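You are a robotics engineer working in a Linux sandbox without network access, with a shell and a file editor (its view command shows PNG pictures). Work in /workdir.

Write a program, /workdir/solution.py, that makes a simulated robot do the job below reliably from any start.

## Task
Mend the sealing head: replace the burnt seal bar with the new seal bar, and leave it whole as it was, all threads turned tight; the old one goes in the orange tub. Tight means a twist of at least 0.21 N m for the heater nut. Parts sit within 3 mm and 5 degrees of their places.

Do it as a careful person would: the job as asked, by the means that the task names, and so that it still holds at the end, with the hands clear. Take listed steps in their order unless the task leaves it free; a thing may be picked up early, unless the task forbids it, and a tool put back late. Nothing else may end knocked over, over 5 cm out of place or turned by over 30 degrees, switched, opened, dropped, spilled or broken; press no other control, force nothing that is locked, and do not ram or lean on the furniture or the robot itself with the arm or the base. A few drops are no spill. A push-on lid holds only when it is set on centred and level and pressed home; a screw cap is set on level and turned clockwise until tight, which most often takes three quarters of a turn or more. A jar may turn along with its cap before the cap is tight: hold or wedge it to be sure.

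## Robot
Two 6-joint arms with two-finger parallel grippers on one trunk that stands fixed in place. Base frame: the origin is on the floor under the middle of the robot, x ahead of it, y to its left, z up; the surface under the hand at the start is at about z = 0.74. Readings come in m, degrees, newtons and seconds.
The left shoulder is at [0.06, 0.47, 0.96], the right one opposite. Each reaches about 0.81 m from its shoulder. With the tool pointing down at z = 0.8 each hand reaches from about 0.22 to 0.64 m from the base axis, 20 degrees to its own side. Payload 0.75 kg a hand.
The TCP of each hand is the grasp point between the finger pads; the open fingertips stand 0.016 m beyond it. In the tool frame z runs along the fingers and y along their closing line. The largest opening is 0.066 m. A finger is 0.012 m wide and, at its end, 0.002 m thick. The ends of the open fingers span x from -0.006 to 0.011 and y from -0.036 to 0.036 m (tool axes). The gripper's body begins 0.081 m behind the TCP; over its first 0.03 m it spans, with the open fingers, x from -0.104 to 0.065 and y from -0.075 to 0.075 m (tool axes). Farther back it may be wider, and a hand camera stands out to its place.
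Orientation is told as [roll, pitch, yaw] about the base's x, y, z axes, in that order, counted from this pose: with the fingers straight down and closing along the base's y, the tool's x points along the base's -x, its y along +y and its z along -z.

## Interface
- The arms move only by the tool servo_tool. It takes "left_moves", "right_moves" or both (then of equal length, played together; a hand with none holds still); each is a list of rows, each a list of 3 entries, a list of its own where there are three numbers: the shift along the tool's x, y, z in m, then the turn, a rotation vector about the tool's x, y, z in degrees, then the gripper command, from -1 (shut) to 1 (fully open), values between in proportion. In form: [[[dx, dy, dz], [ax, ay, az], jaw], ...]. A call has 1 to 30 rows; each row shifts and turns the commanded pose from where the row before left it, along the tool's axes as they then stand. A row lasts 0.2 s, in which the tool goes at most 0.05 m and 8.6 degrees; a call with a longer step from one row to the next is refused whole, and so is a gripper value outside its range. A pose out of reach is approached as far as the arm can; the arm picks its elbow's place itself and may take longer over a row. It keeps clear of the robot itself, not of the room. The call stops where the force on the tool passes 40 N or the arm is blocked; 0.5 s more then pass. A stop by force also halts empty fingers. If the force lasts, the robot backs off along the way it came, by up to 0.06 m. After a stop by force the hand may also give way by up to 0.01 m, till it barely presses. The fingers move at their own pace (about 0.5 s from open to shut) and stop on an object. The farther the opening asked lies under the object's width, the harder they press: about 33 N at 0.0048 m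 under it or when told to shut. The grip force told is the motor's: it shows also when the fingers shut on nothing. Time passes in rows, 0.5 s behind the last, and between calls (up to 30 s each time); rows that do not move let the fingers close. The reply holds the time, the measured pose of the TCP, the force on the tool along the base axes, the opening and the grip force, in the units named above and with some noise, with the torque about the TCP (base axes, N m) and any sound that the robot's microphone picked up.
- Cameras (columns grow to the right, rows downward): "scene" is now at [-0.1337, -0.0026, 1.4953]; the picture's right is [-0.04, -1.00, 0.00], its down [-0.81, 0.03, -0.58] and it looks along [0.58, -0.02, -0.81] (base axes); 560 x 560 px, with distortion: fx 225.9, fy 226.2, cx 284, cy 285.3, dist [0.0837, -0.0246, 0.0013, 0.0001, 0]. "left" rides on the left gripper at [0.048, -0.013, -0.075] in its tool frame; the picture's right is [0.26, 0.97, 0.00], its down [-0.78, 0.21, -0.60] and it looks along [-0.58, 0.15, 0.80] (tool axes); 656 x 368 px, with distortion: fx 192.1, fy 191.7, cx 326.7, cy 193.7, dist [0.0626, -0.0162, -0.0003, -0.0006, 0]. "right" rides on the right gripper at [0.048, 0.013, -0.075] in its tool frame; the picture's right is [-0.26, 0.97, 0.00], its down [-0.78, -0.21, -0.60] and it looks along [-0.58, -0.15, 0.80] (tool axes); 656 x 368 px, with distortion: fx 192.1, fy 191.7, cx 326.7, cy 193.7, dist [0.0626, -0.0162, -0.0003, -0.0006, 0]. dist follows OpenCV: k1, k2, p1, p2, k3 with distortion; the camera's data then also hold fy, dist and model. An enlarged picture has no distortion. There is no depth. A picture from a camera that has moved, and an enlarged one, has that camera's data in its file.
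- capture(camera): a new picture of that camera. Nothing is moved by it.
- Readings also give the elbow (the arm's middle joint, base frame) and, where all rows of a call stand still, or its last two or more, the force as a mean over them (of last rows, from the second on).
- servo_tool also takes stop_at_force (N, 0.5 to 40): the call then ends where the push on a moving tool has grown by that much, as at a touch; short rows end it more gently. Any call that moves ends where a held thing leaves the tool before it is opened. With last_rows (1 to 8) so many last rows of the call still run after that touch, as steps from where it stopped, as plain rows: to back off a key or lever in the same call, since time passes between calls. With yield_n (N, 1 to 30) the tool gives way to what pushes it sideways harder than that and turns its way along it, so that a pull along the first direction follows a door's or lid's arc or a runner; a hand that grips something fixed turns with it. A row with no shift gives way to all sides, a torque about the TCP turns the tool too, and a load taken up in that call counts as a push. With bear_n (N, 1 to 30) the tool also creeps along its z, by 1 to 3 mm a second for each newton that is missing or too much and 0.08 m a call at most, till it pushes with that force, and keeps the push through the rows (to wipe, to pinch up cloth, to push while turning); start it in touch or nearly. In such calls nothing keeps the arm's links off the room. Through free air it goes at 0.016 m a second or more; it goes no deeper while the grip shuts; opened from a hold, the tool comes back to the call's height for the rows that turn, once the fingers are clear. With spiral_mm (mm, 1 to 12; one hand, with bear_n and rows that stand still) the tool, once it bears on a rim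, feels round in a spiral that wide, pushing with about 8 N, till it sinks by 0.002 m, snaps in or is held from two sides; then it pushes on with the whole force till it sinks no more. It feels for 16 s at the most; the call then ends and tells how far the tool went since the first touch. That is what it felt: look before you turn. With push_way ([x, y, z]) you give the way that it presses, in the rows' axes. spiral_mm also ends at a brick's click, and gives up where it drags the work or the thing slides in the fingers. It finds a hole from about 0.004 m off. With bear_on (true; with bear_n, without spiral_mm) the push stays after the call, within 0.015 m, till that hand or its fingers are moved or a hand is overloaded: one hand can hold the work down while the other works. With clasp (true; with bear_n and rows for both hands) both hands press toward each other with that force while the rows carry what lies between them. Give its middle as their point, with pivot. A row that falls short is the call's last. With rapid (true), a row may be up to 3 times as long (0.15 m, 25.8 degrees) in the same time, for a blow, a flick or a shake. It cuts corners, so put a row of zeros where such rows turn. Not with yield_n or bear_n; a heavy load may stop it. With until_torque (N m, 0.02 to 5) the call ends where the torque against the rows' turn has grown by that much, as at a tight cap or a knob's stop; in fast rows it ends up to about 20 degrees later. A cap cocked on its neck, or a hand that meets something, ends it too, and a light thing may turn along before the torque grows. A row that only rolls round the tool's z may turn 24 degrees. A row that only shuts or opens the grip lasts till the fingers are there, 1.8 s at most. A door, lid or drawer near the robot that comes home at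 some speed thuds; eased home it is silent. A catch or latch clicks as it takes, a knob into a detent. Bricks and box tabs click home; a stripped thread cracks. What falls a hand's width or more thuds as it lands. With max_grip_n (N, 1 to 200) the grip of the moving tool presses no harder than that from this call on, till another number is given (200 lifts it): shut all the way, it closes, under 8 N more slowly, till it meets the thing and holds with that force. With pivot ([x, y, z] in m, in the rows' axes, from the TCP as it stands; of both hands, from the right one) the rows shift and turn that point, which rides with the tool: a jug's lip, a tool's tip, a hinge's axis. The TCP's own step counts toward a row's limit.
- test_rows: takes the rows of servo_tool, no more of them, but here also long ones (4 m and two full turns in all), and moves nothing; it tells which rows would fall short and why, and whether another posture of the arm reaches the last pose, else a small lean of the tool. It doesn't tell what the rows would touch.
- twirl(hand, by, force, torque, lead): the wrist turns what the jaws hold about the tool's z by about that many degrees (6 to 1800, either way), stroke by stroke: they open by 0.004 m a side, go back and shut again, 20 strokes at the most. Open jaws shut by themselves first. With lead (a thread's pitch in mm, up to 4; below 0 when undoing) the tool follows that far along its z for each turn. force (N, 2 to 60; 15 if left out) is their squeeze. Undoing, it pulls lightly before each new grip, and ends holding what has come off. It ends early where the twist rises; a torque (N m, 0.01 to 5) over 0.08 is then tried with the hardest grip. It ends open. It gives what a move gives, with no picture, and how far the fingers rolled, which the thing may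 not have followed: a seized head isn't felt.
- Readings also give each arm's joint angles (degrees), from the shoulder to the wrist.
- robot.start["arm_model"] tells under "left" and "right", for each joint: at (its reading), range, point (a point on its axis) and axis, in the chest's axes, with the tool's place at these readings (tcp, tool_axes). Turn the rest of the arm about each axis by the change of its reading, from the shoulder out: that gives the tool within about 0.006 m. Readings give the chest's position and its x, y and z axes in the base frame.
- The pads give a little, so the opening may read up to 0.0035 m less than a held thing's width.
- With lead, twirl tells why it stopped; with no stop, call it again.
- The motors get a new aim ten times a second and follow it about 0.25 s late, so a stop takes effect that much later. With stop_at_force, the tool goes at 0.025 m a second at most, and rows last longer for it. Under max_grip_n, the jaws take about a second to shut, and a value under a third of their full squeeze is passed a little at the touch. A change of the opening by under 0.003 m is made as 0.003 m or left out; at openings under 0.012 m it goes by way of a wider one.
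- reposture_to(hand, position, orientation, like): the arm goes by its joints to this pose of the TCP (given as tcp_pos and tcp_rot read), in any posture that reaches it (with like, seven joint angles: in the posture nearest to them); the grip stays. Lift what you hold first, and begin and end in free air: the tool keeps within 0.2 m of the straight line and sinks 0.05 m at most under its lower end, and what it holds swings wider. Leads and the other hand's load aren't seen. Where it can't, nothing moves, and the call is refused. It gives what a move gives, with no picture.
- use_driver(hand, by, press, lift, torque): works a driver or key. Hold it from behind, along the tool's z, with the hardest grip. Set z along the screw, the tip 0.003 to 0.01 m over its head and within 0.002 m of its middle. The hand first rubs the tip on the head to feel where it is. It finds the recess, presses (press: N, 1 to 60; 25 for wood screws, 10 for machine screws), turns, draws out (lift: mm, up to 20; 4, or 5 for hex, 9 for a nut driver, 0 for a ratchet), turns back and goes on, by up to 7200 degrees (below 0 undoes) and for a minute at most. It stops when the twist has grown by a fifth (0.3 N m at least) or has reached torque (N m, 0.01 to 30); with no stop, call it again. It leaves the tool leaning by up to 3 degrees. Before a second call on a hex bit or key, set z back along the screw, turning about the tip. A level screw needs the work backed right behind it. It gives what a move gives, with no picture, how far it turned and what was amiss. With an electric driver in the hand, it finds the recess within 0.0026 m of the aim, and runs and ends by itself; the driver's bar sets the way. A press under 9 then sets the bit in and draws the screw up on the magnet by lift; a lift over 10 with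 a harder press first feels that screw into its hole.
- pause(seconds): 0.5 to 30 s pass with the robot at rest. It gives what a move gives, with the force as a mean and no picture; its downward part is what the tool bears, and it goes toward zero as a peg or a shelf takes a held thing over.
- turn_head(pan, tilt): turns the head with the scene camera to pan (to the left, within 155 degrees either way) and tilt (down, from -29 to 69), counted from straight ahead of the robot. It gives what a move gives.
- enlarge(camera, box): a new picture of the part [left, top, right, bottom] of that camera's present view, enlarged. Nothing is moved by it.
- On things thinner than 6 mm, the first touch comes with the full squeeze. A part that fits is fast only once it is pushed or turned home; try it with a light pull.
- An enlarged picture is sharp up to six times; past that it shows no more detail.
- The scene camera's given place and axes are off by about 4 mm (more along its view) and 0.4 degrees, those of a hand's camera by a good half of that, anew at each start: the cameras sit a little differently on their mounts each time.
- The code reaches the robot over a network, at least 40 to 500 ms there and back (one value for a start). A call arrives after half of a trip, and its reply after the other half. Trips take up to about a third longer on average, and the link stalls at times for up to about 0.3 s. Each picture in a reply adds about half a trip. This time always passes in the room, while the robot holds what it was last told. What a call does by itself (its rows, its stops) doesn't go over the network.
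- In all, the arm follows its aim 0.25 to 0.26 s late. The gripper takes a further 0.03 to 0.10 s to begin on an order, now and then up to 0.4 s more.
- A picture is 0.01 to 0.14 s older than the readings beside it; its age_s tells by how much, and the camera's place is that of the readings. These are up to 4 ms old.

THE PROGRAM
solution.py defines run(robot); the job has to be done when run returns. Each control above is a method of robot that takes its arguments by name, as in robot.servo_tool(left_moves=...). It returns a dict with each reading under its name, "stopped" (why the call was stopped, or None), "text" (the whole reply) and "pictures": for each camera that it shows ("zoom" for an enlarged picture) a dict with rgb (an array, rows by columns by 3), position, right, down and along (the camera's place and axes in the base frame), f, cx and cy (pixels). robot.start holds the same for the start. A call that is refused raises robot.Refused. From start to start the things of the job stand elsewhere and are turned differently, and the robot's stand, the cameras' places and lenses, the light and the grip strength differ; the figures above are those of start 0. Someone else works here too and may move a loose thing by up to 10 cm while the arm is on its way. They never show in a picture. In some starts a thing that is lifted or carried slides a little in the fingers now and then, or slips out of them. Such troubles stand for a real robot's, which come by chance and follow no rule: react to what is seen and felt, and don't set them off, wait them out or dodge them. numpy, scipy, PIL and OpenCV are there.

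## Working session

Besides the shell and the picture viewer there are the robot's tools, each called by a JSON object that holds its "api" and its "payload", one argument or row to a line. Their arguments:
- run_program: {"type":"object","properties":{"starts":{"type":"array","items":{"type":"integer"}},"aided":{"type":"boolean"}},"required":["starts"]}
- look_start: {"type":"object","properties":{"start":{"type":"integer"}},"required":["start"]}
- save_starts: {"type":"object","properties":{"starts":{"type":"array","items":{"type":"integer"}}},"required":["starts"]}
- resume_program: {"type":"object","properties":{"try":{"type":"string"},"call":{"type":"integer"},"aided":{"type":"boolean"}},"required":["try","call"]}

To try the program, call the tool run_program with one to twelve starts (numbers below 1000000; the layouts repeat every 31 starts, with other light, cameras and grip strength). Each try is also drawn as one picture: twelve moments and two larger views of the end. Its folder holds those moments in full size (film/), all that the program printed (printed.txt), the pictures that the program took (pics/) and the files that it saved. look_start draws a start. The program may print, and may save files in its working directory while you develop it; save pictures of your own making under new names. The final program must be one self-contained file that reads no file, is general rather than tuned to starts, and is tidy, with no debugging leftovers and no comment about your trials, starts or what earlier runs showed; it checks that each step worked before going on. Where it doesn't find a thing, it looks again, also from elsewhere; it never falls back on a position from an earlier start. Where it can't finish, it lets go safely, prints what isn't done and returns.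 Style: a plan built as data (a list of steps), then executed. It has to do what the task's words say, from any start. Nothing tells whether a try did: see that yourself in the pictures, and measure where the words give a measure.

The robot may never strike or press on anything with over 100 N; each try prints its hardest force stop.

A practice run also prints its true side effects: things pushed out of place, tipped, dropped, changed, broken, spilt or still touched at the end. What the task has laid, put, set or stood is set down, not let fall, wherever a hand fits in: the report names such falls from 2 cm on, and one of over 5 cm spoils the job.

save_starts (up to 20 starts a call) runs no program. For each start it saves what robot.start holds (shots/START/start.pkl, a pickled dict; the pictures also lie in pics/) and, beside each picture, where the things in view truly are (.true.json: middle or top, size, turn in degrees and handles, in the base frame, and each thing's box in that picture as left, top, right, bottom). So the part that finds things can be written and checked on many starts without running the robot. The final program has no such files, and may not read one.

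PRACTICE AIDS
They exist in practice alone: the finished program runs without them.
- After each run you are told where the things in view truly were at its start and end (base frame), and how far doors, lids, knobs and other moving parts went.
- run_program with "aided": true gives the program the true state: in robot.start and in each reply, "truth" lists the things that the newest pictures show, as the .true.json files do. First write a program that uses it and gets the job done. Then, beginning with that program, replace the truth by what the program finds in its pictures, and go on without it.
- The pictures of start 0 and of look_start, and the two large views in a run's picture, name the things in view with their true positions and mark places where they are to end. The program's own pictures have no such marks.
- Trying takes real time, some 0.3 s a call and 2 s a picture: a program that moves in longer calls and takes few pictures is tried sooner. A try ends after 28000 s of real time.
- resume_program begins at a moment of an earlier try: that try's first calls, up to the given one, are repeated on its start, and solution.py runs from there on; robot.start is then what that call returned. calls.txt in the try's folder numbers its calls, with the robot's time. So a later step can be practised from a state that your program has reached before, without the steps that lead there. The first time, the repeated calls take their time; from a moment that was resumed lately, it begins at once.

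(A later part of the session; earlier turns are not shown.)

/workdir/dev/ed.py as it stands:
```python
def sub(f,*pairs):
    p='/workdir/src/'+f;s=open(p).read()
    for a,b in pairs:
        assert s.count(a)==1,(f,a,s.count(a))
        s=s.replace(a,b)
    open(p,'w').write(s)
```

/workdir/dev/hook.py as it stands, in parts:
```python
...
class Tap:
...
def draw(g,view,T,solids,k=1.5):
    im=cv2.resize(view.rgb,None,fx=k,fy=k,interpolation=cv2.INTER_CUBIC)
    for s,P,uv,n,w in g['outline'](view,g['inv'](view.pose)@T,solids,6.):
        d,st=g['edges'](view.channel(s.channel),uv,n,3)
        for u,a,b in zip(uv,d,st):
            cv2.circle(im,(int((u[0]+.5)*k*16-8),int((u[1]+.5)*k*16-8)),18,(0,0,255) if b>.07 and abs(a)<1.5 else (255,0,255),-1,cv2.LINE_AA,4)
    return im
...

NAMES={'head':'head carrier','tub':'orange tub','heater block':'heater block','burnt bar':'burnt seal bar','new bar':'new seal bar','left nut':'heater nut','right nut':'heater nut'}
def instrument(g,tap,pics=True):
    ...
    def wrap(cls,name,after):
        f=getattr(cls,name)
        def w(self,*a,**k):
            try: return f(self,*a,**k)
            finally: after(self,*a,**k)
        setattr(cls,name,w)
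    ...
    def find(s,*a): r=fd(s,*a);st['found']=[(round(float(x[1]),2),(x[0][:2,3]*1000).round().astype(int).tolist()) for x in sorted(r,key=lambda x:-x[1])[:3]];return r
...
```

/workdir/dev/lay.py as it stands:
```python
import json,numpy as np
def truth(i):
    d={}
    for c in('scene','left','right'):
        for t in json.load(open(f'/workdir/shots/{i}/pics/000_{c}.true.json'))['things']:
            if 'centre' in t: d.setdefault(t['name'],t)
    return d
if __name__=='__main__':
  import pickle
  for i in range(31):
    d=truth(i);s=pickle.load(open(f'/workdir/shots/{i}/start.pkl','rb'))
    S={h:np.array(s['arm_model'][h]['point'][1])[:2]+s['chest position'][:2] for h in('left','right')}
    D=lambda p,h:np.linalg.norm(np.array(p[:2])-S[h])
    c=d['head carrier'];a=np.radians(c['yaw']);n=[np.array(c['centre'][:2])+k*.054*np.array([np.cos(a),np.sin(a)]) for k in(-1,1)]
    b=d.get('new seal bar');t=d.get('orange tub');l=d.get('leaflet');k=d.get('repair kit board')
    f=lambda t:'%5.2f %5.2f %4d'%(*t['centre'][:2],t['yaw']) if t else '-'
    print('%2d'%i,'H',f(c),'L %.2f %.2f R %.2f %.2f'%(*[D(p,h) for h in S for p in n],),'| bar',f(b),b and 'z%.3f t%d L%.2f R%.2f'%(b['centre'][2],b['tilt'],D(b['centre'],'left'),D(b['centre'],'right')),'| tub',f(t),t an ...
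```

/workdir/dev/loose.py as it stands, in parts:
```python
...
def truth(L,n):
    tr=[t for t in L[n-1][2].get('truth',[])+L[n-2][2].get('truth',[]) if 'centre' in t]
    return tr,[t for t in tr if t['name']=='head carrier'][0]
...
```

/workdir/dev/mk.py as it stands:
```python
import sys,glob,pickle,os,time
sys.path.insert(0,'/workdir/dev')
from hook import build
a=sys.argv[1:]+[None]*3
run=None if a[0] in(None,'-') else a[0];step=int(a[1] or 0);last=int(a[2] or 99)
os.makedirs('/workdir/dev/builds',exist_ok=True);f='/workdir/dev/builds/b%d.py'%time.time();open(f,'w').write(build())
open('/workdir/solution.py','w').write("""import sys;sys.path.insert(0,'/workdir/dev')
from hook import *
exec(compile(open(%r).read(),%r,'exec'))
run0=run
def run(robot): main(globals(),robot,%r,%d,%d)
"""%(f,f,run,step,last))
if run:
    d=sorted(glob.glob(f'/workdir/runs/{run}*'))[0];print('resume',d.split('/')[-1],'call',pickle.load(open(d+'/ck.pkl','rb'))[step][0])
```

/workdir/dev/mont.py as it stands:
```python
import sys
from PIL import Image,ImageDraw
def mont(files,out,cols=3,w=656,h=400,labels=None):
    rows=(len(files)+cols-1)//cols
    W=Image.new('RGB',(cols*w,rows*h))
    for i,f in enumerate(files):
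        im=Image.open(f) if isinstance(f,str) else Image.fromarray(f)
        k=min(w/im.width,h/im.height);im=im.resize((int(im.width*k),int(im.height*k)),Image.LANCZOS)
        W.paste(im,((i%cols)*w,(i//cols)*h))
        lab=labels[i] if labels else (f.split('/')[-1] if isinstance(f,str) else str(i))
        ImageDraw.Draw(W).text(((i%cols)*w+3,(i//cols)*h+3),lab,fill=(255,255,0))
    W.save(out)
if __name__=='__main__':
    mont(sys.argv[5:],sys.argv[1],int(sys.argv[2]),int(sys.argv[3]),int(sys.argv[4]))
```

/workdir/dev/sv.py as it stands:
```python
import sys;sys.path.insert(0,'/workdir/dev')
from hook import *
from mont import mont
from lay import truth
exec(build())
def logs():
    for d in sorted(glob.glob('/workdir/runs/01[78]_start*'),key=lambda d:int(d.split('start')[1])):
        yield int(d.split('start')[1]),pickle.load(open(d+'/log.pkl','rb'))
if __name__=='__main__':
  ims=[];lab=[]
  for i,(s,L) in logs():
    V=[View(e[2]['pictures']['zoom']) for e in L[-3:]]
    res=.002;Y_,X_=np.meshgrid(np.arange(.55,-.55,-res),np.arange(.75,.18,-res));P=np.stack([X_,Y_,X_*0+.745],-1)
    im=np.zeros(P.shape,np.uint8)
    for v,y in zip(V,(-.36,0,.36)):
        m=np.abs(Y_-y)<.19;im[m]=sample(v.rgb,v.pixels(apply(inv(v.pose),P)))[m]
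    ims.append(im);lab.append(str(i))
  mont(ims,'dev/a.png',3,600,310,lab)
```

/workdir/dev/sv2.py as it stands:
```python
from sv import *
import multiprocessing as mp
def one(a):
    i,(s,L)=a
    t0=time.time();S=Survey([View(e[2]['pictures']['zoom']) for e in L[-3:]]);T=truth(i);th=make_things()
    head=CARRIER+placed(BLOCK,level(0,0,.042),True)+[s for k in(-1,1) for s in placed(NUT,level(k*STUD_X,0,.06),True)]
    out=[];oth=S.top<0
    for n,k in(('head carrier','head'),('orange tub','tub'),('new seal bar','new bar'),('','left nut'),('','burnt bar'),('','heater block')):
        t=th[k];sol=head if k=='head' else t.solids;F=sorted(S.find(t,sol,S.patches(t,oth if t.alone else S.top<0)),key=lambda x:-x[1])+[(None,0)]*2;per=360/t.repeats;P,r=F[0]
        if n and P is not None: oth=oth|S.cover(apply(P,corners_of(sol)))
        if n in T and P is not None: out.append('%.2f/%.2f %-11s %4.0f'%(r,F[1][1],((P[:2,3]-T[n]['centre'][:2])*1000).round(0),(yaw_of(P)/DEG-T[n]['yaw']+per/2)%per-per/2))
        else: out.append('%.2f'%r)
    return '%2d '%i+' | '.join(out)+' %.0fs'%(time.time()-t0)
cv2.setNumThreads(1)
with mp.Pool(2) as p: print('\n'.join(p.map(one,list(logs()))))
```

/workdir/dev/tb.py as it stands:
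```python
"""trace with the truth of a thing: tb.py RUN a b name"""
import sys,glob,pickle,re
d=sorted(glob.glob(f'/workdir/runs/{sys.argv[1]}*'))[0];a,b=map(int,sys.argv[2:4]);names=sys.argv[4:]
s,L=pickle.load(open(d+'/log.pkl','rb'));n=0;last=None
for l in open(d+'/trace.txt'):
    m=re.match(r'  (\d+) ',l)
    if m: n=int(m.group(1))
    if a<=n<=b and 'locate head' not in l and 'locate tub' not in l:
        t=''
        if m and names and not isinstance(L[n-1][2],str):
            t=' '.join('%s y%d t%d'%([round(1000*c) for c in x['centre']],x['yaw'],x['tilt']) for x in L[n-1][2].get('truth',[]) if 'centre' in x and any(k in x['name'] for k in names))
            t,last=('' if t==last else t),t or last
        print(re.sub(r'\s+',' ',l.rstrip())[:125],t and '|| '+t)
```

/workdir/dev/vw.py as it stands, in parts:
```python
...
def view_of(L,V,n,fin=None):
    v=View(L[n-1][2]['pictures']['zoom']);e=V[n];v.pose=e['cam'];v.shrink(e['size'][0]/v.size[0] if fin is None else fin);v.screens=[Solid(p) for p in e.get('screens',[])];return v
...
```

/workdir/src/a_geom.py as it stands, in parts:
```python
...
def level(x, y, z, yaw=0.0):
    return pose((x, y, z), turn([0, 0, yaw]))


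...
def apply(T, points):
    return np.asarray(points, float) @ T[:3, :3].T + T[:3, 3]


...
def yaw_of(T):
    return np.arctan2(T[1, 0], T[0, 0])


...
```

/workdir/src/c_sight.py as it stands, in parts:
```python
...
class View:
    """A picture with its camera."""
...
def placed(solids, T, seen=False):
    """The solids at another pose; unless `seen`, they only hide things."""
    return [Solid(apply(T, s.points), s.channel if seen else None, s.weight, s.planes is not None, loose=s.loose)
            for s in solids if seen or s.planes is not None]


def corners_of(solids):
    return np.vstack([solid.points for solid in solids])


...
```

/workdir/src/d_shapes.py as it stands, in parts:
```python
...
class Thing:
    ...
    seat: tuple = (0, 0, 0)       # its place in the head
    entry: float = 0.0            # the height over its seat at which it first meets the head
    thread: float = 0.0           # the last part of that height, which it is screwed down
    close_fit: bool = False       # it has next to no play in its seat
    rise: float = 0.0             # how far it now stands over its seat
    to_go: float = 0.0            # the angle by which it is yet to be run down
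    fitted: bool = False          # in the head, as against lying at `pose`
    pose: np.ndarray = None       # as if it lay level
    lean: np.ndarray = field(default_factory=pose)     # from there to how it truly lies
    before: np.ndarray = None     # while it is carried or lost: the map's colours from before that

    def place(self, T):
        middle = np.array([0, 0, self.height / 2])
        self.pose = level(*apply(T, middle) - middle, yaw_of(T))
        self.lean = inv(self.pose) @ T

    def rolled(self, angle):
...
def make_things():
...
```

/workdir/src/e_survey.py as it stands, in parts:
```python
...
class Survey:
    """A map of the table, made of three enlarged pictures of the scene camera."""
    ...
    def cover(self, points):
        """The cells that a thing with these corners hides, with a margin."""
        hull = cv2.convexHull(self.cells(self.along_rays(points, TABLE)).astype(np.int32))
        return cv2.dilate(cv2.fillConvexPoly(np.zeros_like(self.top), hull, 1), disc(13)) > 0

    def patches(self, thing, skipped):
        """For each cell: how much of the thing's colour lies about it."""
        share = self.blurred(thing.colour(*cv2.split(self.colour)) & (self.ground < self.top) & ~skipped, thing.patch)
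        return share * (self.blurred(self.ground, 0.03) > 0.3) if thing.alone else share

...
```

```bash
cd /workdir/dev; python3 - <<'EOF'
from ed import sub
sub('d_shapes.py',("field(default_factory=pose)     #","field(default_factory=lambda: np.eye(4))     #"))
EOF
time python3 sv2.py
```

```text
 1 1.04/0.96 [-3. -2.]     -0 | 0.86/0.73 [-6. -2.]      1 | 0.95/0.00 [-2. -3.]     -1 | 1.08 | 0.75 | 0.00 13s
 2 0.91/0.88 [ -4. -11.]   -0 | 0.72/0.58 [-7. -7.]     -0 | 1.21/0.67 [  5. -10.]   -1 | 1.05 | 0.85 | 0.00 12s
 3 1.03/0.81 [-3.  4.]      0 | 0.87/0.39 [-4. -1.]     -0 | 1.16/0.32 [2. 9.]       -0 | 0.96 | 0.48 | 0.00 12s
 4 1.09/0.86 [9. 1.]        0 | 0.68/0.47 [ 8. -3.]      0 | 1.04/0.74 [14.  8.]      1 | 0.98 | 0.43 | 0.00 12s
 5 1.05/0.82 [-9. -0.]      0 | 0.70/0.57 [-10.   0.]    1 | 1.22/0.00 [-5. -0.]      1 | 0.99 | 0.00 | 0.00 11s
 6 1.09/0.91 [ 3. -3.]      0 | 0.72/0.64 [  4. -11.]    0 | 1.08/0.00 [ 5. -3.]     -7 | 1.01 | 0.49 | 0.00 11s
 7 1.03/0.80 [12. -3.]     -0 | 0.73/0.50 [11. -9.]     -0 | 1.17/0.00 [22.  1.]     -1 | 0.93 | 0.64 | 0.00 10s
 8 1.03/0.92 [-2.  6.]      0 | 0.71/0.59 [-0. -1.]     -0 | 1.25/0.00 [ 3. 10.]      0 | 0.98 | 0.57 | 0.00 10s
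 9 0.92/0.91 [-8.  1.]     -0 | 0.63/0.44 [-13.   4.]   -0 | 1.24/0.45 [-9. -3.]     -1 | 0.97 | 0.45 | 0.00 12s
10 1.18/0.93 [16. -2.]      0 | 0.89/0.41 [17. -7.]      0 | 1.28/0.51 [18.  2.]      1 | 1.04 | 1.01 | 0.00 13s
11 1.05/0.76 [1. 3.]        0 | 0.70/0.54 [26. -9.]      1 | 0.86/0.63 [-0.  1.]      0 | 0.87 | 0.76 | 0.00 10s
12 1.09/0.89 [9. 9.]        0 | 0.81/0.51 [6. 6.]       -0 | 0.72/0.57 [7. 9.]        1 | 1.10 | 0.82 | 0.00 10s
17 0.99/0.96 [10. -0.]      1 | 0.87/0.55 [ 9. -3.]      0 | 1.19/0.48 [12.  1.]      0 | 1.01 | 0.72 | 0.00 11s
25 1.11/0.99 [1. 3.]        0 | 0.76/0.44 [-0.  2.]      0 | 0.53/0.28 [-14.   3.]   25 | 0.95 | 0.77 | 0.00 11s
27 1.05/0.95 [-6. -3.]      0 | 0.74/0.60 [-0. -6.]     -1 | 1.17/0.39 [-8. -3.]      1 | 0.93 | 0.86 | 0.00 11s
28 1.12/0.91 [-3.  5.]     -0 | 0.82/0.52 [-5. -1.]      1 | 1.22/0.00 [-5.  4.]      0 | 0.94 | 0.69 | 0.00 11s
29 0.86/0.83 [-7.  2.]     -0 | 0.73/0.60 [-12.   1.]   -0 | 0.99/0.65 [3. 5.]       -3 | 0.92 | 0.85 | 0.00 10s
30 1.07/0.86 [ 4. -6.]      0 | 0.65/0.48 [ 2. -6.]      1 | 1.19/0.27 [ 3. -5.]      0 | 0.96 | 0.35 | 0.00 11s
real	1m43.619s
user	3m20.376s
sys	0m0.379s
```

```bash
cd /workdir/dev; cat > sv4.py <<'EOF'
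from sv import *
import multiprocessing as mp
me=sys.modules['sv'].__dict__
def one(a):
    i,(s,L)=a
    S=Survey([View(e[2]['pictures']['zoom']) for e in L[-3:]]);T=truth(i);th=make_things()
    head=CARRIER+placed(BLOCK,level(0,0,.042),True)+[s for k in(-1,1) for s in placed(NUT,level(k*STUD_X,0,.06),True)]
    F=sorted(S.find(th['head'],head,S.patches(th['head'],S.top<0)),key=lambda x:-x[1])
    print(i,[('%.2f'%r,((P[:2,3]-T['head carrier']['centre'][:2])*1000).round().tolist(),round(wrap(yaw_of(P)-T['head carrier']['yaw']*DEG)/DEG)) for P,r in F])
    if i==25:
        t=th['new bar'];F=sorted(S.find(t,t.solids,S.patches(t,S.cover(apply(F[0][0],corners_of(head))))),key=lambda x:-x[1])
        cv2.imwrite('a.png',draw(me,S.view_of(F[0][0]),F[0][0],t.solids,1.2)[...,::-1]);print(T['new seal bar'])
cv2.setNumThreads(1)
with mp.Pool(2) as p: p.map(one,[x for x in logs() if x[0] in (1,2,9,17,25,29)])
EOF
python3 sv4.py
```

```text
1 [('1.04', [-3.0, -2.0], 0), ('0.96', [-3.0, -2.0], 0), ('0.51', [-91.0, 304.0], -39), ('0.36', [277.0, -78.0], -44), ('0.35', [13.0, -277.0], 40), ('0.26', [72.0, -236.0], -40)]
17 [('0.99', [10.0, -0.0], 1), ('0.96', [10.0, -0.0], 0), ('0.47', [257.0, 117.0], 166), ('0.36', [321.0, -25.0], -35), ('0.36', [38.0, -195.0], -43)]
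25 [('1.11', [1.0, 3.0], 0), ('0.99', [1.0, 3.0], 0), ('0.50', [21.0, -68.0], -175), ('0.25', [17.0, -211.0], -93), ('0.22', [-169.0, 215.0], 99)]
{'name': 'new seal bar', 'centre': [0.356, 0.185, 0.757], 'size': [0.06, 0.024, 0.02], 'yaw': -144.0, 'tilt': 15, 'foot_top_z': [0.739, 0.774], 'box': [217, 264, 231, 280]}
2 [('0.91', [-4.0, -11.0], 0), ('0.88', [-4.0, -11.0], 0), ('0.55', [-156.0, -312.0], 100), ('0.54', [-175.0, 258.0], 151), ('0.37', [176.0, -119.0], -84), ('0.34', [-66.0, -324.0], 117)]
9 [('0.92', [-8.0, 1.0], 0), ('0.91', [-9.0, 1.0], 0), ('0.48', [-90.0, -261.0], 47), ('0.46', [197.0, 16.0], -51), ('0.42', [101.0, 187.0], 131), ('0.40', [-120.0, -218.0], 104)]
29 [('0.86', [-7.0, 2.0], 0), ('0.83', [-7.0, 2.0], 0), ('0.51', [52.0, 55.0], 22), ('0.44', [-39.0, -326.0], 58), ('0.33', [67.0, -346.0], 69)]
```

View /workdir/dev/a.png

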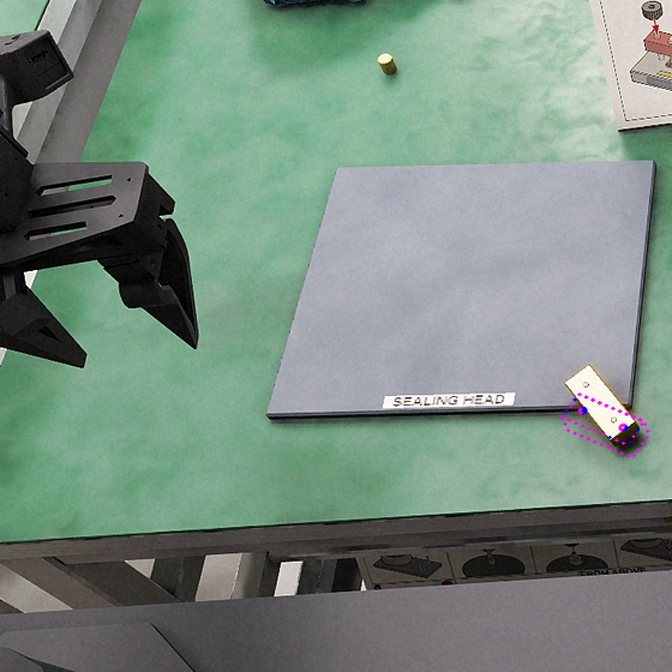

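```bash
cd /workdir; python3 dev/mk.py
```

```text
(no output)
```

{"api": "run_program", "payload": {
  "starts": [25,27,29,13],
  "aided": true
}}

```text
start 25: the program ran to its end; ended at 504 s after 320 calls; force stops 0; side effects: none; picture: runs/039_start25/film.png
truly, at the start (base frame, m): head carrier middle [0.417, -0.08, 0.778], turned -77.0 degrees; new seal bar middle [0.356, 0.185, 0.757], turned -144.0 degrees; heater block middle [0.417, -0.08, 0.795], turned -77.0 degrees; heater nut middle [0.405, -0.027, 0.809], turned -77.0 degrees; heater nut middle [0.43, -0.132, 0.809], turned -77.0 degrees; burnt seal bar middle [0.417, -0.08, 0.772], turned -77.0 degrees; orange tub top [0.465, -0.277, 0.743], turned -80.0 degrees; orange tub middle [0.465, -0.277, 0.757], turned -80.0 degrees; repair kit board middle [0.496, 0.301, 0.744], turned -92.0 degrees
truly, at the end (base frame, m): head carrier middle [0.351, 0.002, 0.778], turned -76.0 degrees; new seal bar middle [0.356, 0.185, 0.757], turned -143.0 degrees; heater block middle [0.367, -0.164, 0.753], turned -120.0 degrees; heater nut middle [0.454, 0.245, 0.757], turned -22.0 degrees; heater nut middle [0.101, -0.129, 0.061], turned 10.0 degrees; burnt seal bar middle [0.351, 0.002, 0.772], turned -76.0 degrees; orange tub top [0.465, -0.277, 0.743], turned -80.0 degrees; orange tub middle [0.465, -0.277, 0.757], turned -80.0 degrees; repair kit board middle [0.496, 0.301, 0.744], turned -92.0 degrees
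  stop 227 stopped in row 7 (right hand): the held thing left the tool; the commanded pose is now the measured one [6:226]
  sound 227 ['heard:thud'] [6:226]
  trouble: the right arm was stopped on its way [6:227]
  trouble: the head is not where it was [7:265]
  trouble: the head is not where it was [7:271]
  trouble: the head is not where it was [7:277]
  trouble: the head is not where it was [7:283]
  trouble: the head is not where it was [7:289]
  trouble: the head is not where it was [7:295]
  trouble: the head is not where it was [7:301]
  trouble: the head is not where it was [7:307]
  trouble: the head is not where it was [7:313]
  trouble: the head is not where it was [7:319]
Not done: lift off the heater block; put the burnt bar in the tub; lay in the new bar; set the heater block back; see that the block lies flat; set th [7:320]
calls 320 real 733

start 27: the program ran to its end; ended at 1851 s after 1097 calls; force stops 9, the hardest at 56 N; side effects: none; picture: runs/039_start27/film.png
truly, at the start (base frame, m): head carrier middle [0.452, 0.064, 0.778], turned -71.0 degrees; new seal bar middle [0.622, 0.103, 0.75], turned -148.0 degrees; heater block middle [0.452, 0.064, 0.795], turned -71.0 degrees; heater nut middle [0.435, 0.116, 0.809], turned -71.0 degrees; heater nut middle [0.47, 0.013, 0.809], turned -71.0 degrees; burnt seal bar middle [0.452, 0.064, 0.772], turned -71.0 degrees; orange tub top [0.513, -0.223, 0.743], turned -106.0 degrees; orange tub middle [0.513, -0.223, 0.757], turned -106.0 degrees
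truly, at the end (base frame, m): head carrier middle [0.388, 0.014, 0.778], turned -69.0 degrees; new seal bar middle [0.387, 0.014, 0.772], turned 111.0 degrees; heater block middle [0.437, 0.14, 0.753], turned 180.0 degrees; heater nut middle [0.399, 0.205, 0.749], turned -2.0 degrees; heater nut middle [0.393, -0.2, 0.749], turned -143.0 degrees; burnt seal bar middle [0.511, -0.223, 0.754], turned -106.0 degrees; orange tub top [0.513, -0.223, 0.743], turned -106.0 degrees; repair kit board middle [0.504, 0.399, 0.744], turned -90.0 degrees; orange tub middle [0.513, -0.223, 0.757], turned -106.0 degrees
d thing left the tool; the commanded pose is now the measured one [10:384]
  trouble: the left arm was stopped on its way [10:385]
  trouble: the heater block is not where it was [10:398]
  stop 467 stopped in row 1 (left hand): the force on the tool passed its limit at 40 N (the readings are from after the stop); the commanded pose is  [10:466]
  stop 497 stopped in row 1 (left hand): the force on the tool passed its limit at 40 N (the readings are from after the stop); the commanded pose is  [10:496]
  trouble: the place is out of reach [10:521]
  stop 575 stopped in row 1 (left hand): the force on the tool passed its limit at 53 N (the readings are from after the stop); the commanded pose is  [10:574]
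  trouble: the heater block is not between the fingers [10:575]
  stop 639 stopped in row 1 (left hand): the force on the tool passed its limit at 44 N (the readings are from after the stop); the commanded pose is  [10:638]
  trouble: the heater block is not between the fingers [10:639]
  stop 682 stopped in row 1 (left hand): the force on the tool passed its limit at 40 N (the readings are from after the stop); the commanded pose is  [10:681]
  trouble: the place is out of reach [10:750]
  stop 797 stopped in row 1 (left hand): the force on the tool passed its limit at 49 N (the readings are from after the stop); the commanded pose is  [10:796]
  stop 798 stopped in row 11 (left hand): the held thing left the tool; the commanded pose is now the measured one [10:797]
  trouble: the left arm was stopped on its way [10:798]
  stop 887 stopped in row 1 (left hand): the force on the tool passed its limit at 56 N (the readings are from after the stop); the commanded pose is  [10:886]
  stop 915 stopped in row 1 (left hand): the force on the tool passed its limit at 40 N (the readings are from after the stop); the commanded pose is  [10:914]
  stop 918 stopped in row 4 (left hand): the held thing left the tool; the commanded pose is now the measured one [10:917]
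  trouble: the left arm was stopped on its way [10:918]
  stop 981 stopped in row 1 (left hand): the force on the tool passed its limit at 46 N (the readings are from after the stop); the commanded pose is  [10:980]
  trouble: the heater block is not between the fingers [10:981]
  trouble: the place is out of reach [10:1088]
Not done: set the heater block back; see that the block lies flat; set the right nut on its stud; run the right nut down; set the left nut on its stud [10:1097]
calls 1097 real 2268

start 29: the program ran to its end; ended at 986 s after 754 calls; force stops 0; side effects: none; picture: runs/039_start29/film.png
truly, at the start (base frame, m): head carrier middle [0.462, 0.077, 0.778], turned -156.0 degrees; new seal bar middle [0.612, 0.183, 0.756], turned 37.0 degrees; heater block middle [0.462, 0.077, 0.795], turned -156.0 degrees; heater nut middle [0.511, 0.099, 0.809], turned -156.0 degrees; heater nut middle [0.412, 0.055, 0.809], turned -156.0 degrees; burnt seal bar middle [0.462, 0.077, 0.772], turned -156.0 degrees; orange tub top [0.528, -0.284, 0.743], turned -91.0 degrees; orange tub middle [0.528, -0.284, 0.757], turned -91.0 degrees
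truly, at the end (base frame, m): head carrier middle [0.462, 0.077, 0.778], turned -156.0 degrees; new seal bar middle [0.462, 0.078, 0.772], turned 24.0 degrees; heater block middle [0.463, 0.077, 0.795], turned -156.0 degrees; heater nut middle [0.512, 0.099, 0.809], turned 66.0 degrees; heater nut middle [0.413, 0.056, 0.809], turned -160.0 degrees; burnt seal bar middle [0.527, -0.283, 0.754], turned -91.0 degrees; orange tub top [0.528, -0.284, 0.743], turned -91.0 degrees; repair kit board middle [0.546, 0.346, 0.744], turned -99.0 degrees; orange tub middle [0.528, -0.284, 0.757], turned -91.0 degrees
The sealing head is mended. [21:754]
calls 754 real 1285

start 13: the program ran to its end; ended at 611 s after 315 calls; force stops 0; side effects: none; picture: runs/039_start13/film.png
truly, at the start (base frame, m): head carrier middle [0.377, -0.019, 0.778], turned -96.0 degrees; new seal bar middle [0.478, 0.216, 0.758], turned 2.0 degrees; heater block middle [0.377, -0.019, 0.795], turned -96.0 degrees; heater nut middle [0.383, 0.035, 0.809], turned -96.0 degrees; heater nut middle [0.371, -0.072, 0.809], turned -96.0 degrees; burnt seal bar middle [0.377, -0.019, 0.772], turned -96.0 degrees; orange tub top [0.413, -0.316, 0.743], turned -94.0 degrees; repair kit board middle [0.438, 0.28, 0.744], turned -80.0 degrees; orange tub middle [0.413, -0.316, 0.757], turned -94.0 degrees
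truly, at the end (base frame, m): head carrier middle [0.34, 0.011, 0.778], turned -95.0 degrees; new seal bar middle [0.478, 0.216, 0.758], turned 2.0 degrees; heater block middle [0.325, -0.148, 0.753], turned -89.0 degrees; heater nut middle [0.403, 0.202, 0.757], turned -84.0 degrees; heater nut middle [0.395, -0.128, 0.755], turned -129.0 degrees; burnt seal bar middle [0.34, 0.011, 0.772], turned -95.0 degrees; orange tub top [0.413, -0.316, 0.743], turned -94.0 degrees; orange tub middle [0.413, -0.316, 0.757], turned -94.0 degrees; repair kit board middle [0.438, 0.28, 0.744], turned -80.0 degrees
  stop 222 stopped in row 6 (right hand): the held thing left the tool; the commanded pose is now the measured one [6:221]
  trouble: the right arm was stopped on its way [6:222]
  trouble: the head is not where it was [7:260]
  trouble: the head is not where it was [7:266]
  trouble: the head is not where it was [7:272]
  trouble: the head is not where it was [7:278]
  trouble: the head is not where it was [7:284]
  trouble: the head is not where it was [7:290]
  trouble: the head is not where it was [7:296]
  trouble: the head is not where it was [7:302]
  trouble: the head is not where it was [7:308]
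  trouble: the head is not where it was [7:314]
Not done: lift off the heater block; put the burnt bar in the tub; lay in the new bar; set the heater block back; see that the block lies flat; set th [7:315]
calls 315 real 775
```

```bash
cd /workdir; python3 dev/tb.py 039_start25 195 272 "heater nut"; echo; python3 dev/tb.py 039_start13 205 262 "heater nut"
```

```text
 197 r st [363. -55. 828.] e [-0.1 -0.4 -1. -0.3 0.2 -0.2] F [-6. -8. -0.] w 0.0384 || [454, 245, 757] y-22 t0 [364, -50, 816] y-16 t0
 199 r roll [361.2 -52.7 828.5] q6 158 F [-0. 1. 4.] Tz -0.05 w 0.0284 || [454, 245, 757] y-22 t0 [364, -50, 816] y-60 t0
 202 see head 0.58 [-0.4 -1.7 0.3] [ 0.2 -0.3 0.3] 
 203 seat right nut rise 7.0 0.48 [ 0.9 0.1 -0.3] [-0.1 0.2 0. ] 
 in hand [-0.7 1.7 19.8] 
 204 r mv [360. -53. 848.] e [-0.6 -0.5 -3.5 -0.3 0.1 0. ] F [ 1. -0. -4.] w 0.0384 
take off the right nut 
 [step 6 call 204 t 291.5] 
 205 r mv [360. -54. 868.] e [-0.3 -0.9 -1.7 -0. -0. -0.1] F [ 0. -1. -4.] w 0.0384 
 206 r mv [ 276. -439. 947.] e [-3.7 1.4 -3.3 -0.3 0.5 0.3] F [ 6. 1. -0.] w 0.0384 
 210 r mv [357. -54. 896.] e [-2.9 -1. -1.4 0. 0.2 -0. ] F [-4. -7. -2.] w 0.0384 
 211 see head 0.69 [-2.7 -0.2 -0.5] [-0.2 0.2 0.3] 
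 212 r mv [360. -50. 855.] e [-0.3 1.3 -1.7 0.1 -0. 0.3] F [1. 1. 3.] w 0.0384 
 213 see head 0.67 [ 0.1 -0.2 0. ] [-0.1 0.1 -0.1] 
 214 r mv [364. -52. 847.] e [ 3. -0.8 -0.7 0. 0. -0.2] F [2. 2. 2.] w 0.0384 
 215 r st [360. -53. 846.] e [-0.6 -1.5 -2.3 -0.6 0.4 -0. ] F [-2. -2. 1.] w 0.0384 
 216 r mv [361. -50. 826.] e [-0.1 2.1 -0.5 -0.1 -0. 0. ] F [1. 1. 3.] w 0.0384 
 222 r st [361. -51. 829.] e [ 0.5 1.1 2. -0.3 -0.1 0. ] F [ 0. 2. -4.] w 0.0384 
 224 r mv! [363. -49. 845.] e [ 1.2 -0.3 -0.7 -0.1 0.2 -0.1] F [-1. 1. -4.] w 0.0282 || [454, 245, 757] y-22 t0 [365, -50, 832] y-61 t0
 225 r mv [363. -49. 856.] e [ 0.4 0.1 -0.6 -0. -0. -0. ] F [-0. 1. -5.] w 0.0282 || [454, 245, 757] y-22 t0 [365, -50, 843] y-61 t0
 226 load 0.59 [0.8 1.2 0.1] [-0. -0.5 0. ] 
 held [ 1.5 1.2 22.1] tilt 0.8 
 stop 227 stopped in row 7 (right hand): the held thing left the tool; the commanded pose is now the measured one 
 sound 227 ['heard:thud'] 
 227 r mv [ 357. -132. 853.] e [ 4.6 70.3 -1.8 0.3 0.1 34.8] F [1. 2. 1.] w 0.0 || [454, 245, 757] y-22 t0 [101, -128, 61] y10 t90
 trouble: the right arm was stopped on its way 
 230 anchor right True || [454, 245, 757] y-22 t0 [101, -129, 61] y10 t90
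 231 r mv [ 357. -132. 874.] e [ 0.1 -0. 3.9 0.2 -0.1 0. ] F [-0. 2. -4.] w 0.01 
 232 r mv [ 277. -439. 951.] e [-3.1 0.8 1.2 -0.2 0.2 0.1] F [ 5. 2. -1.] w 0.01 
 236 r mv [405. -70. 911.] e [-0.2 -0.9 4. 0.4 -0.1 0.3] F [-7. -8. -1.] w 0.066 
 237 see head 0.71 [ 1.9 3. -1.3] [ 0.2 -0.3 -0.3] || [454, 245, 757] y-22 t0 [101, -128, 61] y10 t90
 238 examine right nut 0.40 [-39.6 0.9 51.6] [89.4 5. 5.4] || [454, 245, 757] y-22 t0 [101, -129, 61] y10 t90
 at [362. -58. 792.] roll 90 yaw 7 || true [([454, 245, 757], -22.0, 0), ([101, -129, 61], 10.0, 90)] 
 239 r mv [351. -26. 908.] e [ 0.9 1.3 1.4 0. 0. -0.3] F [-4. -8. -1.] w 0.066 
 240 see head 0.71 [ 0.1 -3.2 1. ] [0.2 0.1 0.1] 
 241 examine right nut 0.68 [-43.5 -0.7 50.9] [90.3 10.2 10.4] 
 at [360. -60. 791.] roll 91 yaw 14 || true [([454, 245, 757], -22.0, 0), ([101, -129, 61], 10.0, 90)] 
 241 locate right nut [(0.8, [401, -50]), (0.7, [401, -50]), (0.6, [400, -50])] [360. -60. 782.] 
 242 r mv [367. -85. 883.] e [ 1.7 -3.4 -1.3 -0.1 0.2 -0.1] F [ 7. 7. -1.] w 0.048 
 243 see right nut 0.65 [ 3.6 -0.9 0.2] [-1.6 0. -0. ] 
 244 r mv [366. -68. 832.] e [ 1.1 -0.3 1.4 0.3 -0.3 0. ] F [-5. -5. 1.] w 0.048 
 245 see right nut 0.50 [-0. 1. -0.2] [-1.2 0. -0.2] 
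 246 r mv [364. -63. 823.] e [-0.1 1.1 0.9 -0. -0. -0.3] F [-6. -7. 1.] w 0.048 
 246 r st [364. -63. 823.] e [-0.1 1.1 0.9 -0. -0. -0.3] F [-6. -7. 1.] w 0.048 
 247 r mv [364. -57. 804.] e [ 0.6 1.1 1.8 0.2 -0.1 0.1] F [-3. -4. 2.] w 0.048 
 248 r st [362. -59. 800.] e [-0.9 -0.2 -1.4 -0. 0. 0.1] F [0. 2. 3.] w 0.048 
 250 r mv [361. -60. 854.] e [-1.3 -1.4 -5.4 -0.7 0.5 -0.2] F [-0. 1. -7.] w 0.0298 
 251 load 0.61 [ 0.7 -0.1 -0.1] [ 0. 0.6 -0. ] 
 held [ 2.5 -0.1 13.4] tilt 53.6 
 252 r mv [361. -60. 860.] e [-0.1 0.5 -0.9 0.3 -0.2 0. ] F [ 4. 3. -6.] w 0.0298 
 253 r mv [ 336. -213. 843.] e [-0.3 0. -2.3 0.3 0.6 0. ] F [0. 1. 1.] w 0.0296 
 254 load 0.60 [1. 0. 0.7] [-0. 0.7 0. ] 
 held [ 3.6 -0.1 14.1] tilt 54.3 
 255 r mv! [ 336. -212. 758.] e [ 0.1 1.4 8.9 0.5 -0. 0.3] F [ -9. -10. 17.] w 0.0298 
 257 r mv [ 351. -191. 783.] e [-1.6 -0.2 1.2 0.1 -0.2 -0.1] F [-7. -8. 3.] w 0.0398 
 258 see right nut 0.52 [1.7 2.3 7.6] [-0.8 0.4 -0. ] 
lift off the heater block 
 [step 7 call 258 t 381.5] 
 259 r mv [ 381. -136. 842.] e [-1.6 -0.2 0.3 3.6 -3.3 0.3] F [-10. -12. 2.] w 0.0398 
 260 r mv [ 280. -440. 953.] e [-0.5 0.3 2.7 -0.3 -0.1 -0.3] F [6. 1. 2.] w 0.0398 
 264 r mv [346. -3. 889.] e [ 0.3 -2.2 -1.1 0.1 0.2 -0.1] F [ -6. -10. -1.] w 0.0398 
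 265 see head 0.31 [-0.5 1.2 1. ] [-0.1 -0.1 -0.1] || [454, 245, 757] y-22 t0 [101, -128, 61] y10 t90
 trouble: the head is not where it was 
 266 r mv [ 279. -440. 952.] e [-1.1 0.3 1.7 -0.3 0.5 0.4] F [ 6. -0. -0.] w 0.0398 || [454, 245, 757] y-22 t0 [101, -129, 61] y10 t90
 270 r mv [345. -1. 890.] e [-0.2 -0.8 -0.2 -0.2 0.3 0. ] F [ -6. -10. -1.] w 0.0398 
 271 see head 0.33 [-1.6 0.8 -0.9] [-0.9 1.1 -0. ] || [454, 245, 757] y-22 t0 [101, -128, 61] y10 t90
 trouble: the head is not where it was 
 272 r mv [ 278. -440. 950.] e [-1.7 -0.4 -0.3 -0.2 0.3 0.3] F [ 6. 1. -1.] w 0.0398 || [454, 245, 757] y-22 t0 [101, -129, 61] y10 t90

 205 r mv [346. -53. 868.] e [-0.4 -0.6 -2. -0. -0. -0. ] F [-1. -1. -4.] w 0.0382 || [403, 202, 757] y-84 t0 [335, -46, 816] y-75 t0
 206 r mv [ 278. -440. 946.] e [-1.8 0. -3.7 -0. 0.4 0.3] F [6. 3. 1.] w 0.0382 
 210 r mv [344. -53. 897.] e [-2.1 -0.1 0.2 -0.1 -0.1 0. ] F [-6. -8. -2.] w 0.0382 
 211 see head 0.53 [-3.4 -1.7 -0.9] [-0.1 0.1 0.5] 
 212 r mv [346. -49. 855.] e [ 1.3 1.3 -1.9 -0. -0. -0.3] F [1. 2. 3.] w 0.0382 
 213 see head 0.61 [0.2 0.7 0.6] [-0.1 0.1 0.2] 
 214 r mv [347. -50. 846.] e [ 0.6 0.7 -1.8 -0.1 -0.1 -0.1] F [2. 2. 3.] w 0.0382 
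 214 r st [347. -50. 846.] e [ 0.6 0.7 -1.8 -0.1 -0.1 -0.1] F [2. 2. 3.] w 0.0382 
 215 r mv [348. -51. 827.] e [ 1.7 -0.4 -0.1 -0.1 -0.1 0.1] F [1. 1. 3.] w 0.0382 
 217 r st [345. -50. 827.] e [-0.7 0.5 -0.5 -0. 0.4 -0. ] F [-5. -8. 0.] w 0.0382 
 219 r mv! [346. -50. 843.] e [-1.4 0.3 -0.4 -0.3 0.4 -0.1] F [ 0. -1. -6.] w 0.0281 || [403, 202, 757] y-84 t0 [333, -46, 833] y-75 t1
 220 r mv [346. -50. 853.] e [-0.4 0.1 -0.6 0.1 -0. 0. ] F [ 0. 0. -5.] w 0.0281 || [403, 202, 757] y-84 t0 [333, -45, 843] y-75 t1
 221 load 0.60 [-0.2 2. -0.4] [-0. 0.3 -0. ] 
 held [ 0.3 2. 19.1] tilt 0.2 
 stop 222 stopped in row 6 (right hand): the held thing left the tool; the commanded pose is now the measured one 
 222 r mv [ 329. -152. 851.] e [ 7.2 44.7 -1.7 -0.4 0.2 7.6] F [-2. -1. -0.] w 0.0 || [403, 202, 757] y-84 t0 [395, -128, 755] y-129 t90
 trouble: the right arm was stopped on its way 
 225 anchor right True 
 226 r mv [ 329. -154. 876.] e [ 0.1 -0.8 5.8 -0.1 -0.2 -0. ] F [-0. -1. -4.] w 0.0101 
 227 r mv [ 278. -441. 949.] e [-2.2 -0.6 -0.9 -0.1 0.5 0.2] F [ 6. 1. -0.] w 0.0101 
 231 r mv [ 406. -147. 914.] e [-0.8 -0.3 6.5 0.5 -0.3 -0. ] F [-6. -7. -2.] w 0.0659 
 232 see head 0.11 [ 1. 0.6 -0. ] [-0. 0. -0.2] 
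 233 examine right nut 0.30 [-2.6 -5.7 -0. ] [ 0.2 -0.1 0.7] 
 at [ 402. -133. 749.] roll 0 yaw 0 || true [([403, 202, 757], -84.0, 0), ([395, -128, 755], -129.0, 90)] 
 234 r mv [333. -28. 910.] e [ 0.4 -0.2 2.8 -0.1 -0.1 -0.1] F [ -6. -10. -1.] w 0.0659 
 235 see head 0.73 [ 1.9 -1. -0.7] [ 0.4 0.4 -0.5] 
 236 examine right nut 0.65 [-42.4 -2.1 51.3] [88.9 -5.3 -5.1] 
 at [341. -62. 791.] roll 89 yaw -6 || true [([403, 202, 757], -84.0, 0), ([395, -128, 755], -129.0, 90)] 
 236 locate right nut [(0.73, [404, -128]), (0.7, [384, -50]), (0.63, [377, -49])] [341. -62. 782.] 
 238 r mv [337. -85. 885.] e [-1.4 -2. 0.6 -0. 0.1 0.1] F [ 6. 8. -2.] w 0.0481 
 239 see right nut 0.66 [2.5 0.4 0.1] [-0.6 0. 0. ] 
 240 r mv [343. -68. 835.] e [ 0.1 1.1 3.3 0.5 -0.3 0.1] F [-5. -7. 1.] w 0.0481 
 241 see right nut 0.43 [ 0.4 0.7 -0.2] [-1. 0.1 -0.1] 
 242 r mv [344. -65. 822.] e [ 0.5 1.1 -0.2 -0.1 -0.1 -0.3] F [-4. -6. 2.] w 0.0481 
 242 r st [344. -65. 822.] e [ 0.5 1.1 -0.2 -0.1 -0.1 -0.3] F [-4. -6. 2.] w 0.0481 
 243 r mv [344. -61. 804.] e [ 0.5 -0.3 1.4 -0.2 0.1 0. ] F [-4. -6. 2.] w 0.0481 
 243 r st [344. -61. 804.] e [ 0.5 -0.3 1.4 -0.2 0.1 0. ] F [-4. -6. 2.] w 0.0481 
 245 r mv [345. -61. 857.] e [-0.5 -1.3 -5.2 -0.8 0.6 -0.1] F [-1. 0. -7.] w 0.0298 
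 246 load 0.59 [ 0.2 -0. -0.1] [-0. 0.8 0. ] 
 held [ 0.7 0. 15.8] tilt 53.4 
 247 r mv [344. -61. 860.] e [-0.7 -0.7 -3.2 -0.2 0. 0.1] F [ 0. -1. -7.] w 0.0298 
 248 r mv [ 331. -202. 840.] e [-1.3 1.4 -3.4 0.1 0.3 -0.2] F [ 0. 1. -0.] w 0.0298 
 249 load 0.59 [-1.5 -0.1 -1.9] [-0. -0.5 0. ] 
 held [-0.9 -0.1 13.9] tilt 52.8 
 250 r mv! [ 335. -204. 760.] e [ 2.6 -0.8 14.3 -0.6 0.1 0. ] F [-12. -13. 28.] w 0.03 
 252 r mv [ 339. -180. 778.] e [ 0.3 -2. -5.3 -0.3 0.4 0.1] F [-4. -7. 1.] w 0.0397 
 253 see right nut 0.56 [ 4.1 -2.4 21.9] [1.9 0.7 0. ] 
lift off the heater block 
 [step 7 call 253 t 458.1] 
 254 r mv [ 338. -114. 844.] e [ 0.5 -0.7 3.5 0.4 -0.3 0. ] F [ -7. -13. 2.] w 0.0397 
 255 r mv [ 280. -438. 953.] e [ 0.4 1.8 2.9 -0.3 -0.4 0.1] F [5. 1. 1.] w 0.0397 
 259 r mv [ 309. -142. 892.] e [ 1.9 -0.5 1.9 0.3 0.2 -0. ] F [-4. -6. -1.] w 0.0397 
 260 see head 0.15 [-24.4 -13.3 -1.3] [-0.1 -1.2 -9.2] 
 trouble: the head is not where it was 
 261 r mv [ 279. -441. 951.] e [-0.6 -1.2 0.5 -0.3 0.3 0.4] F [7. 0. 1.] w 0.0397 
```

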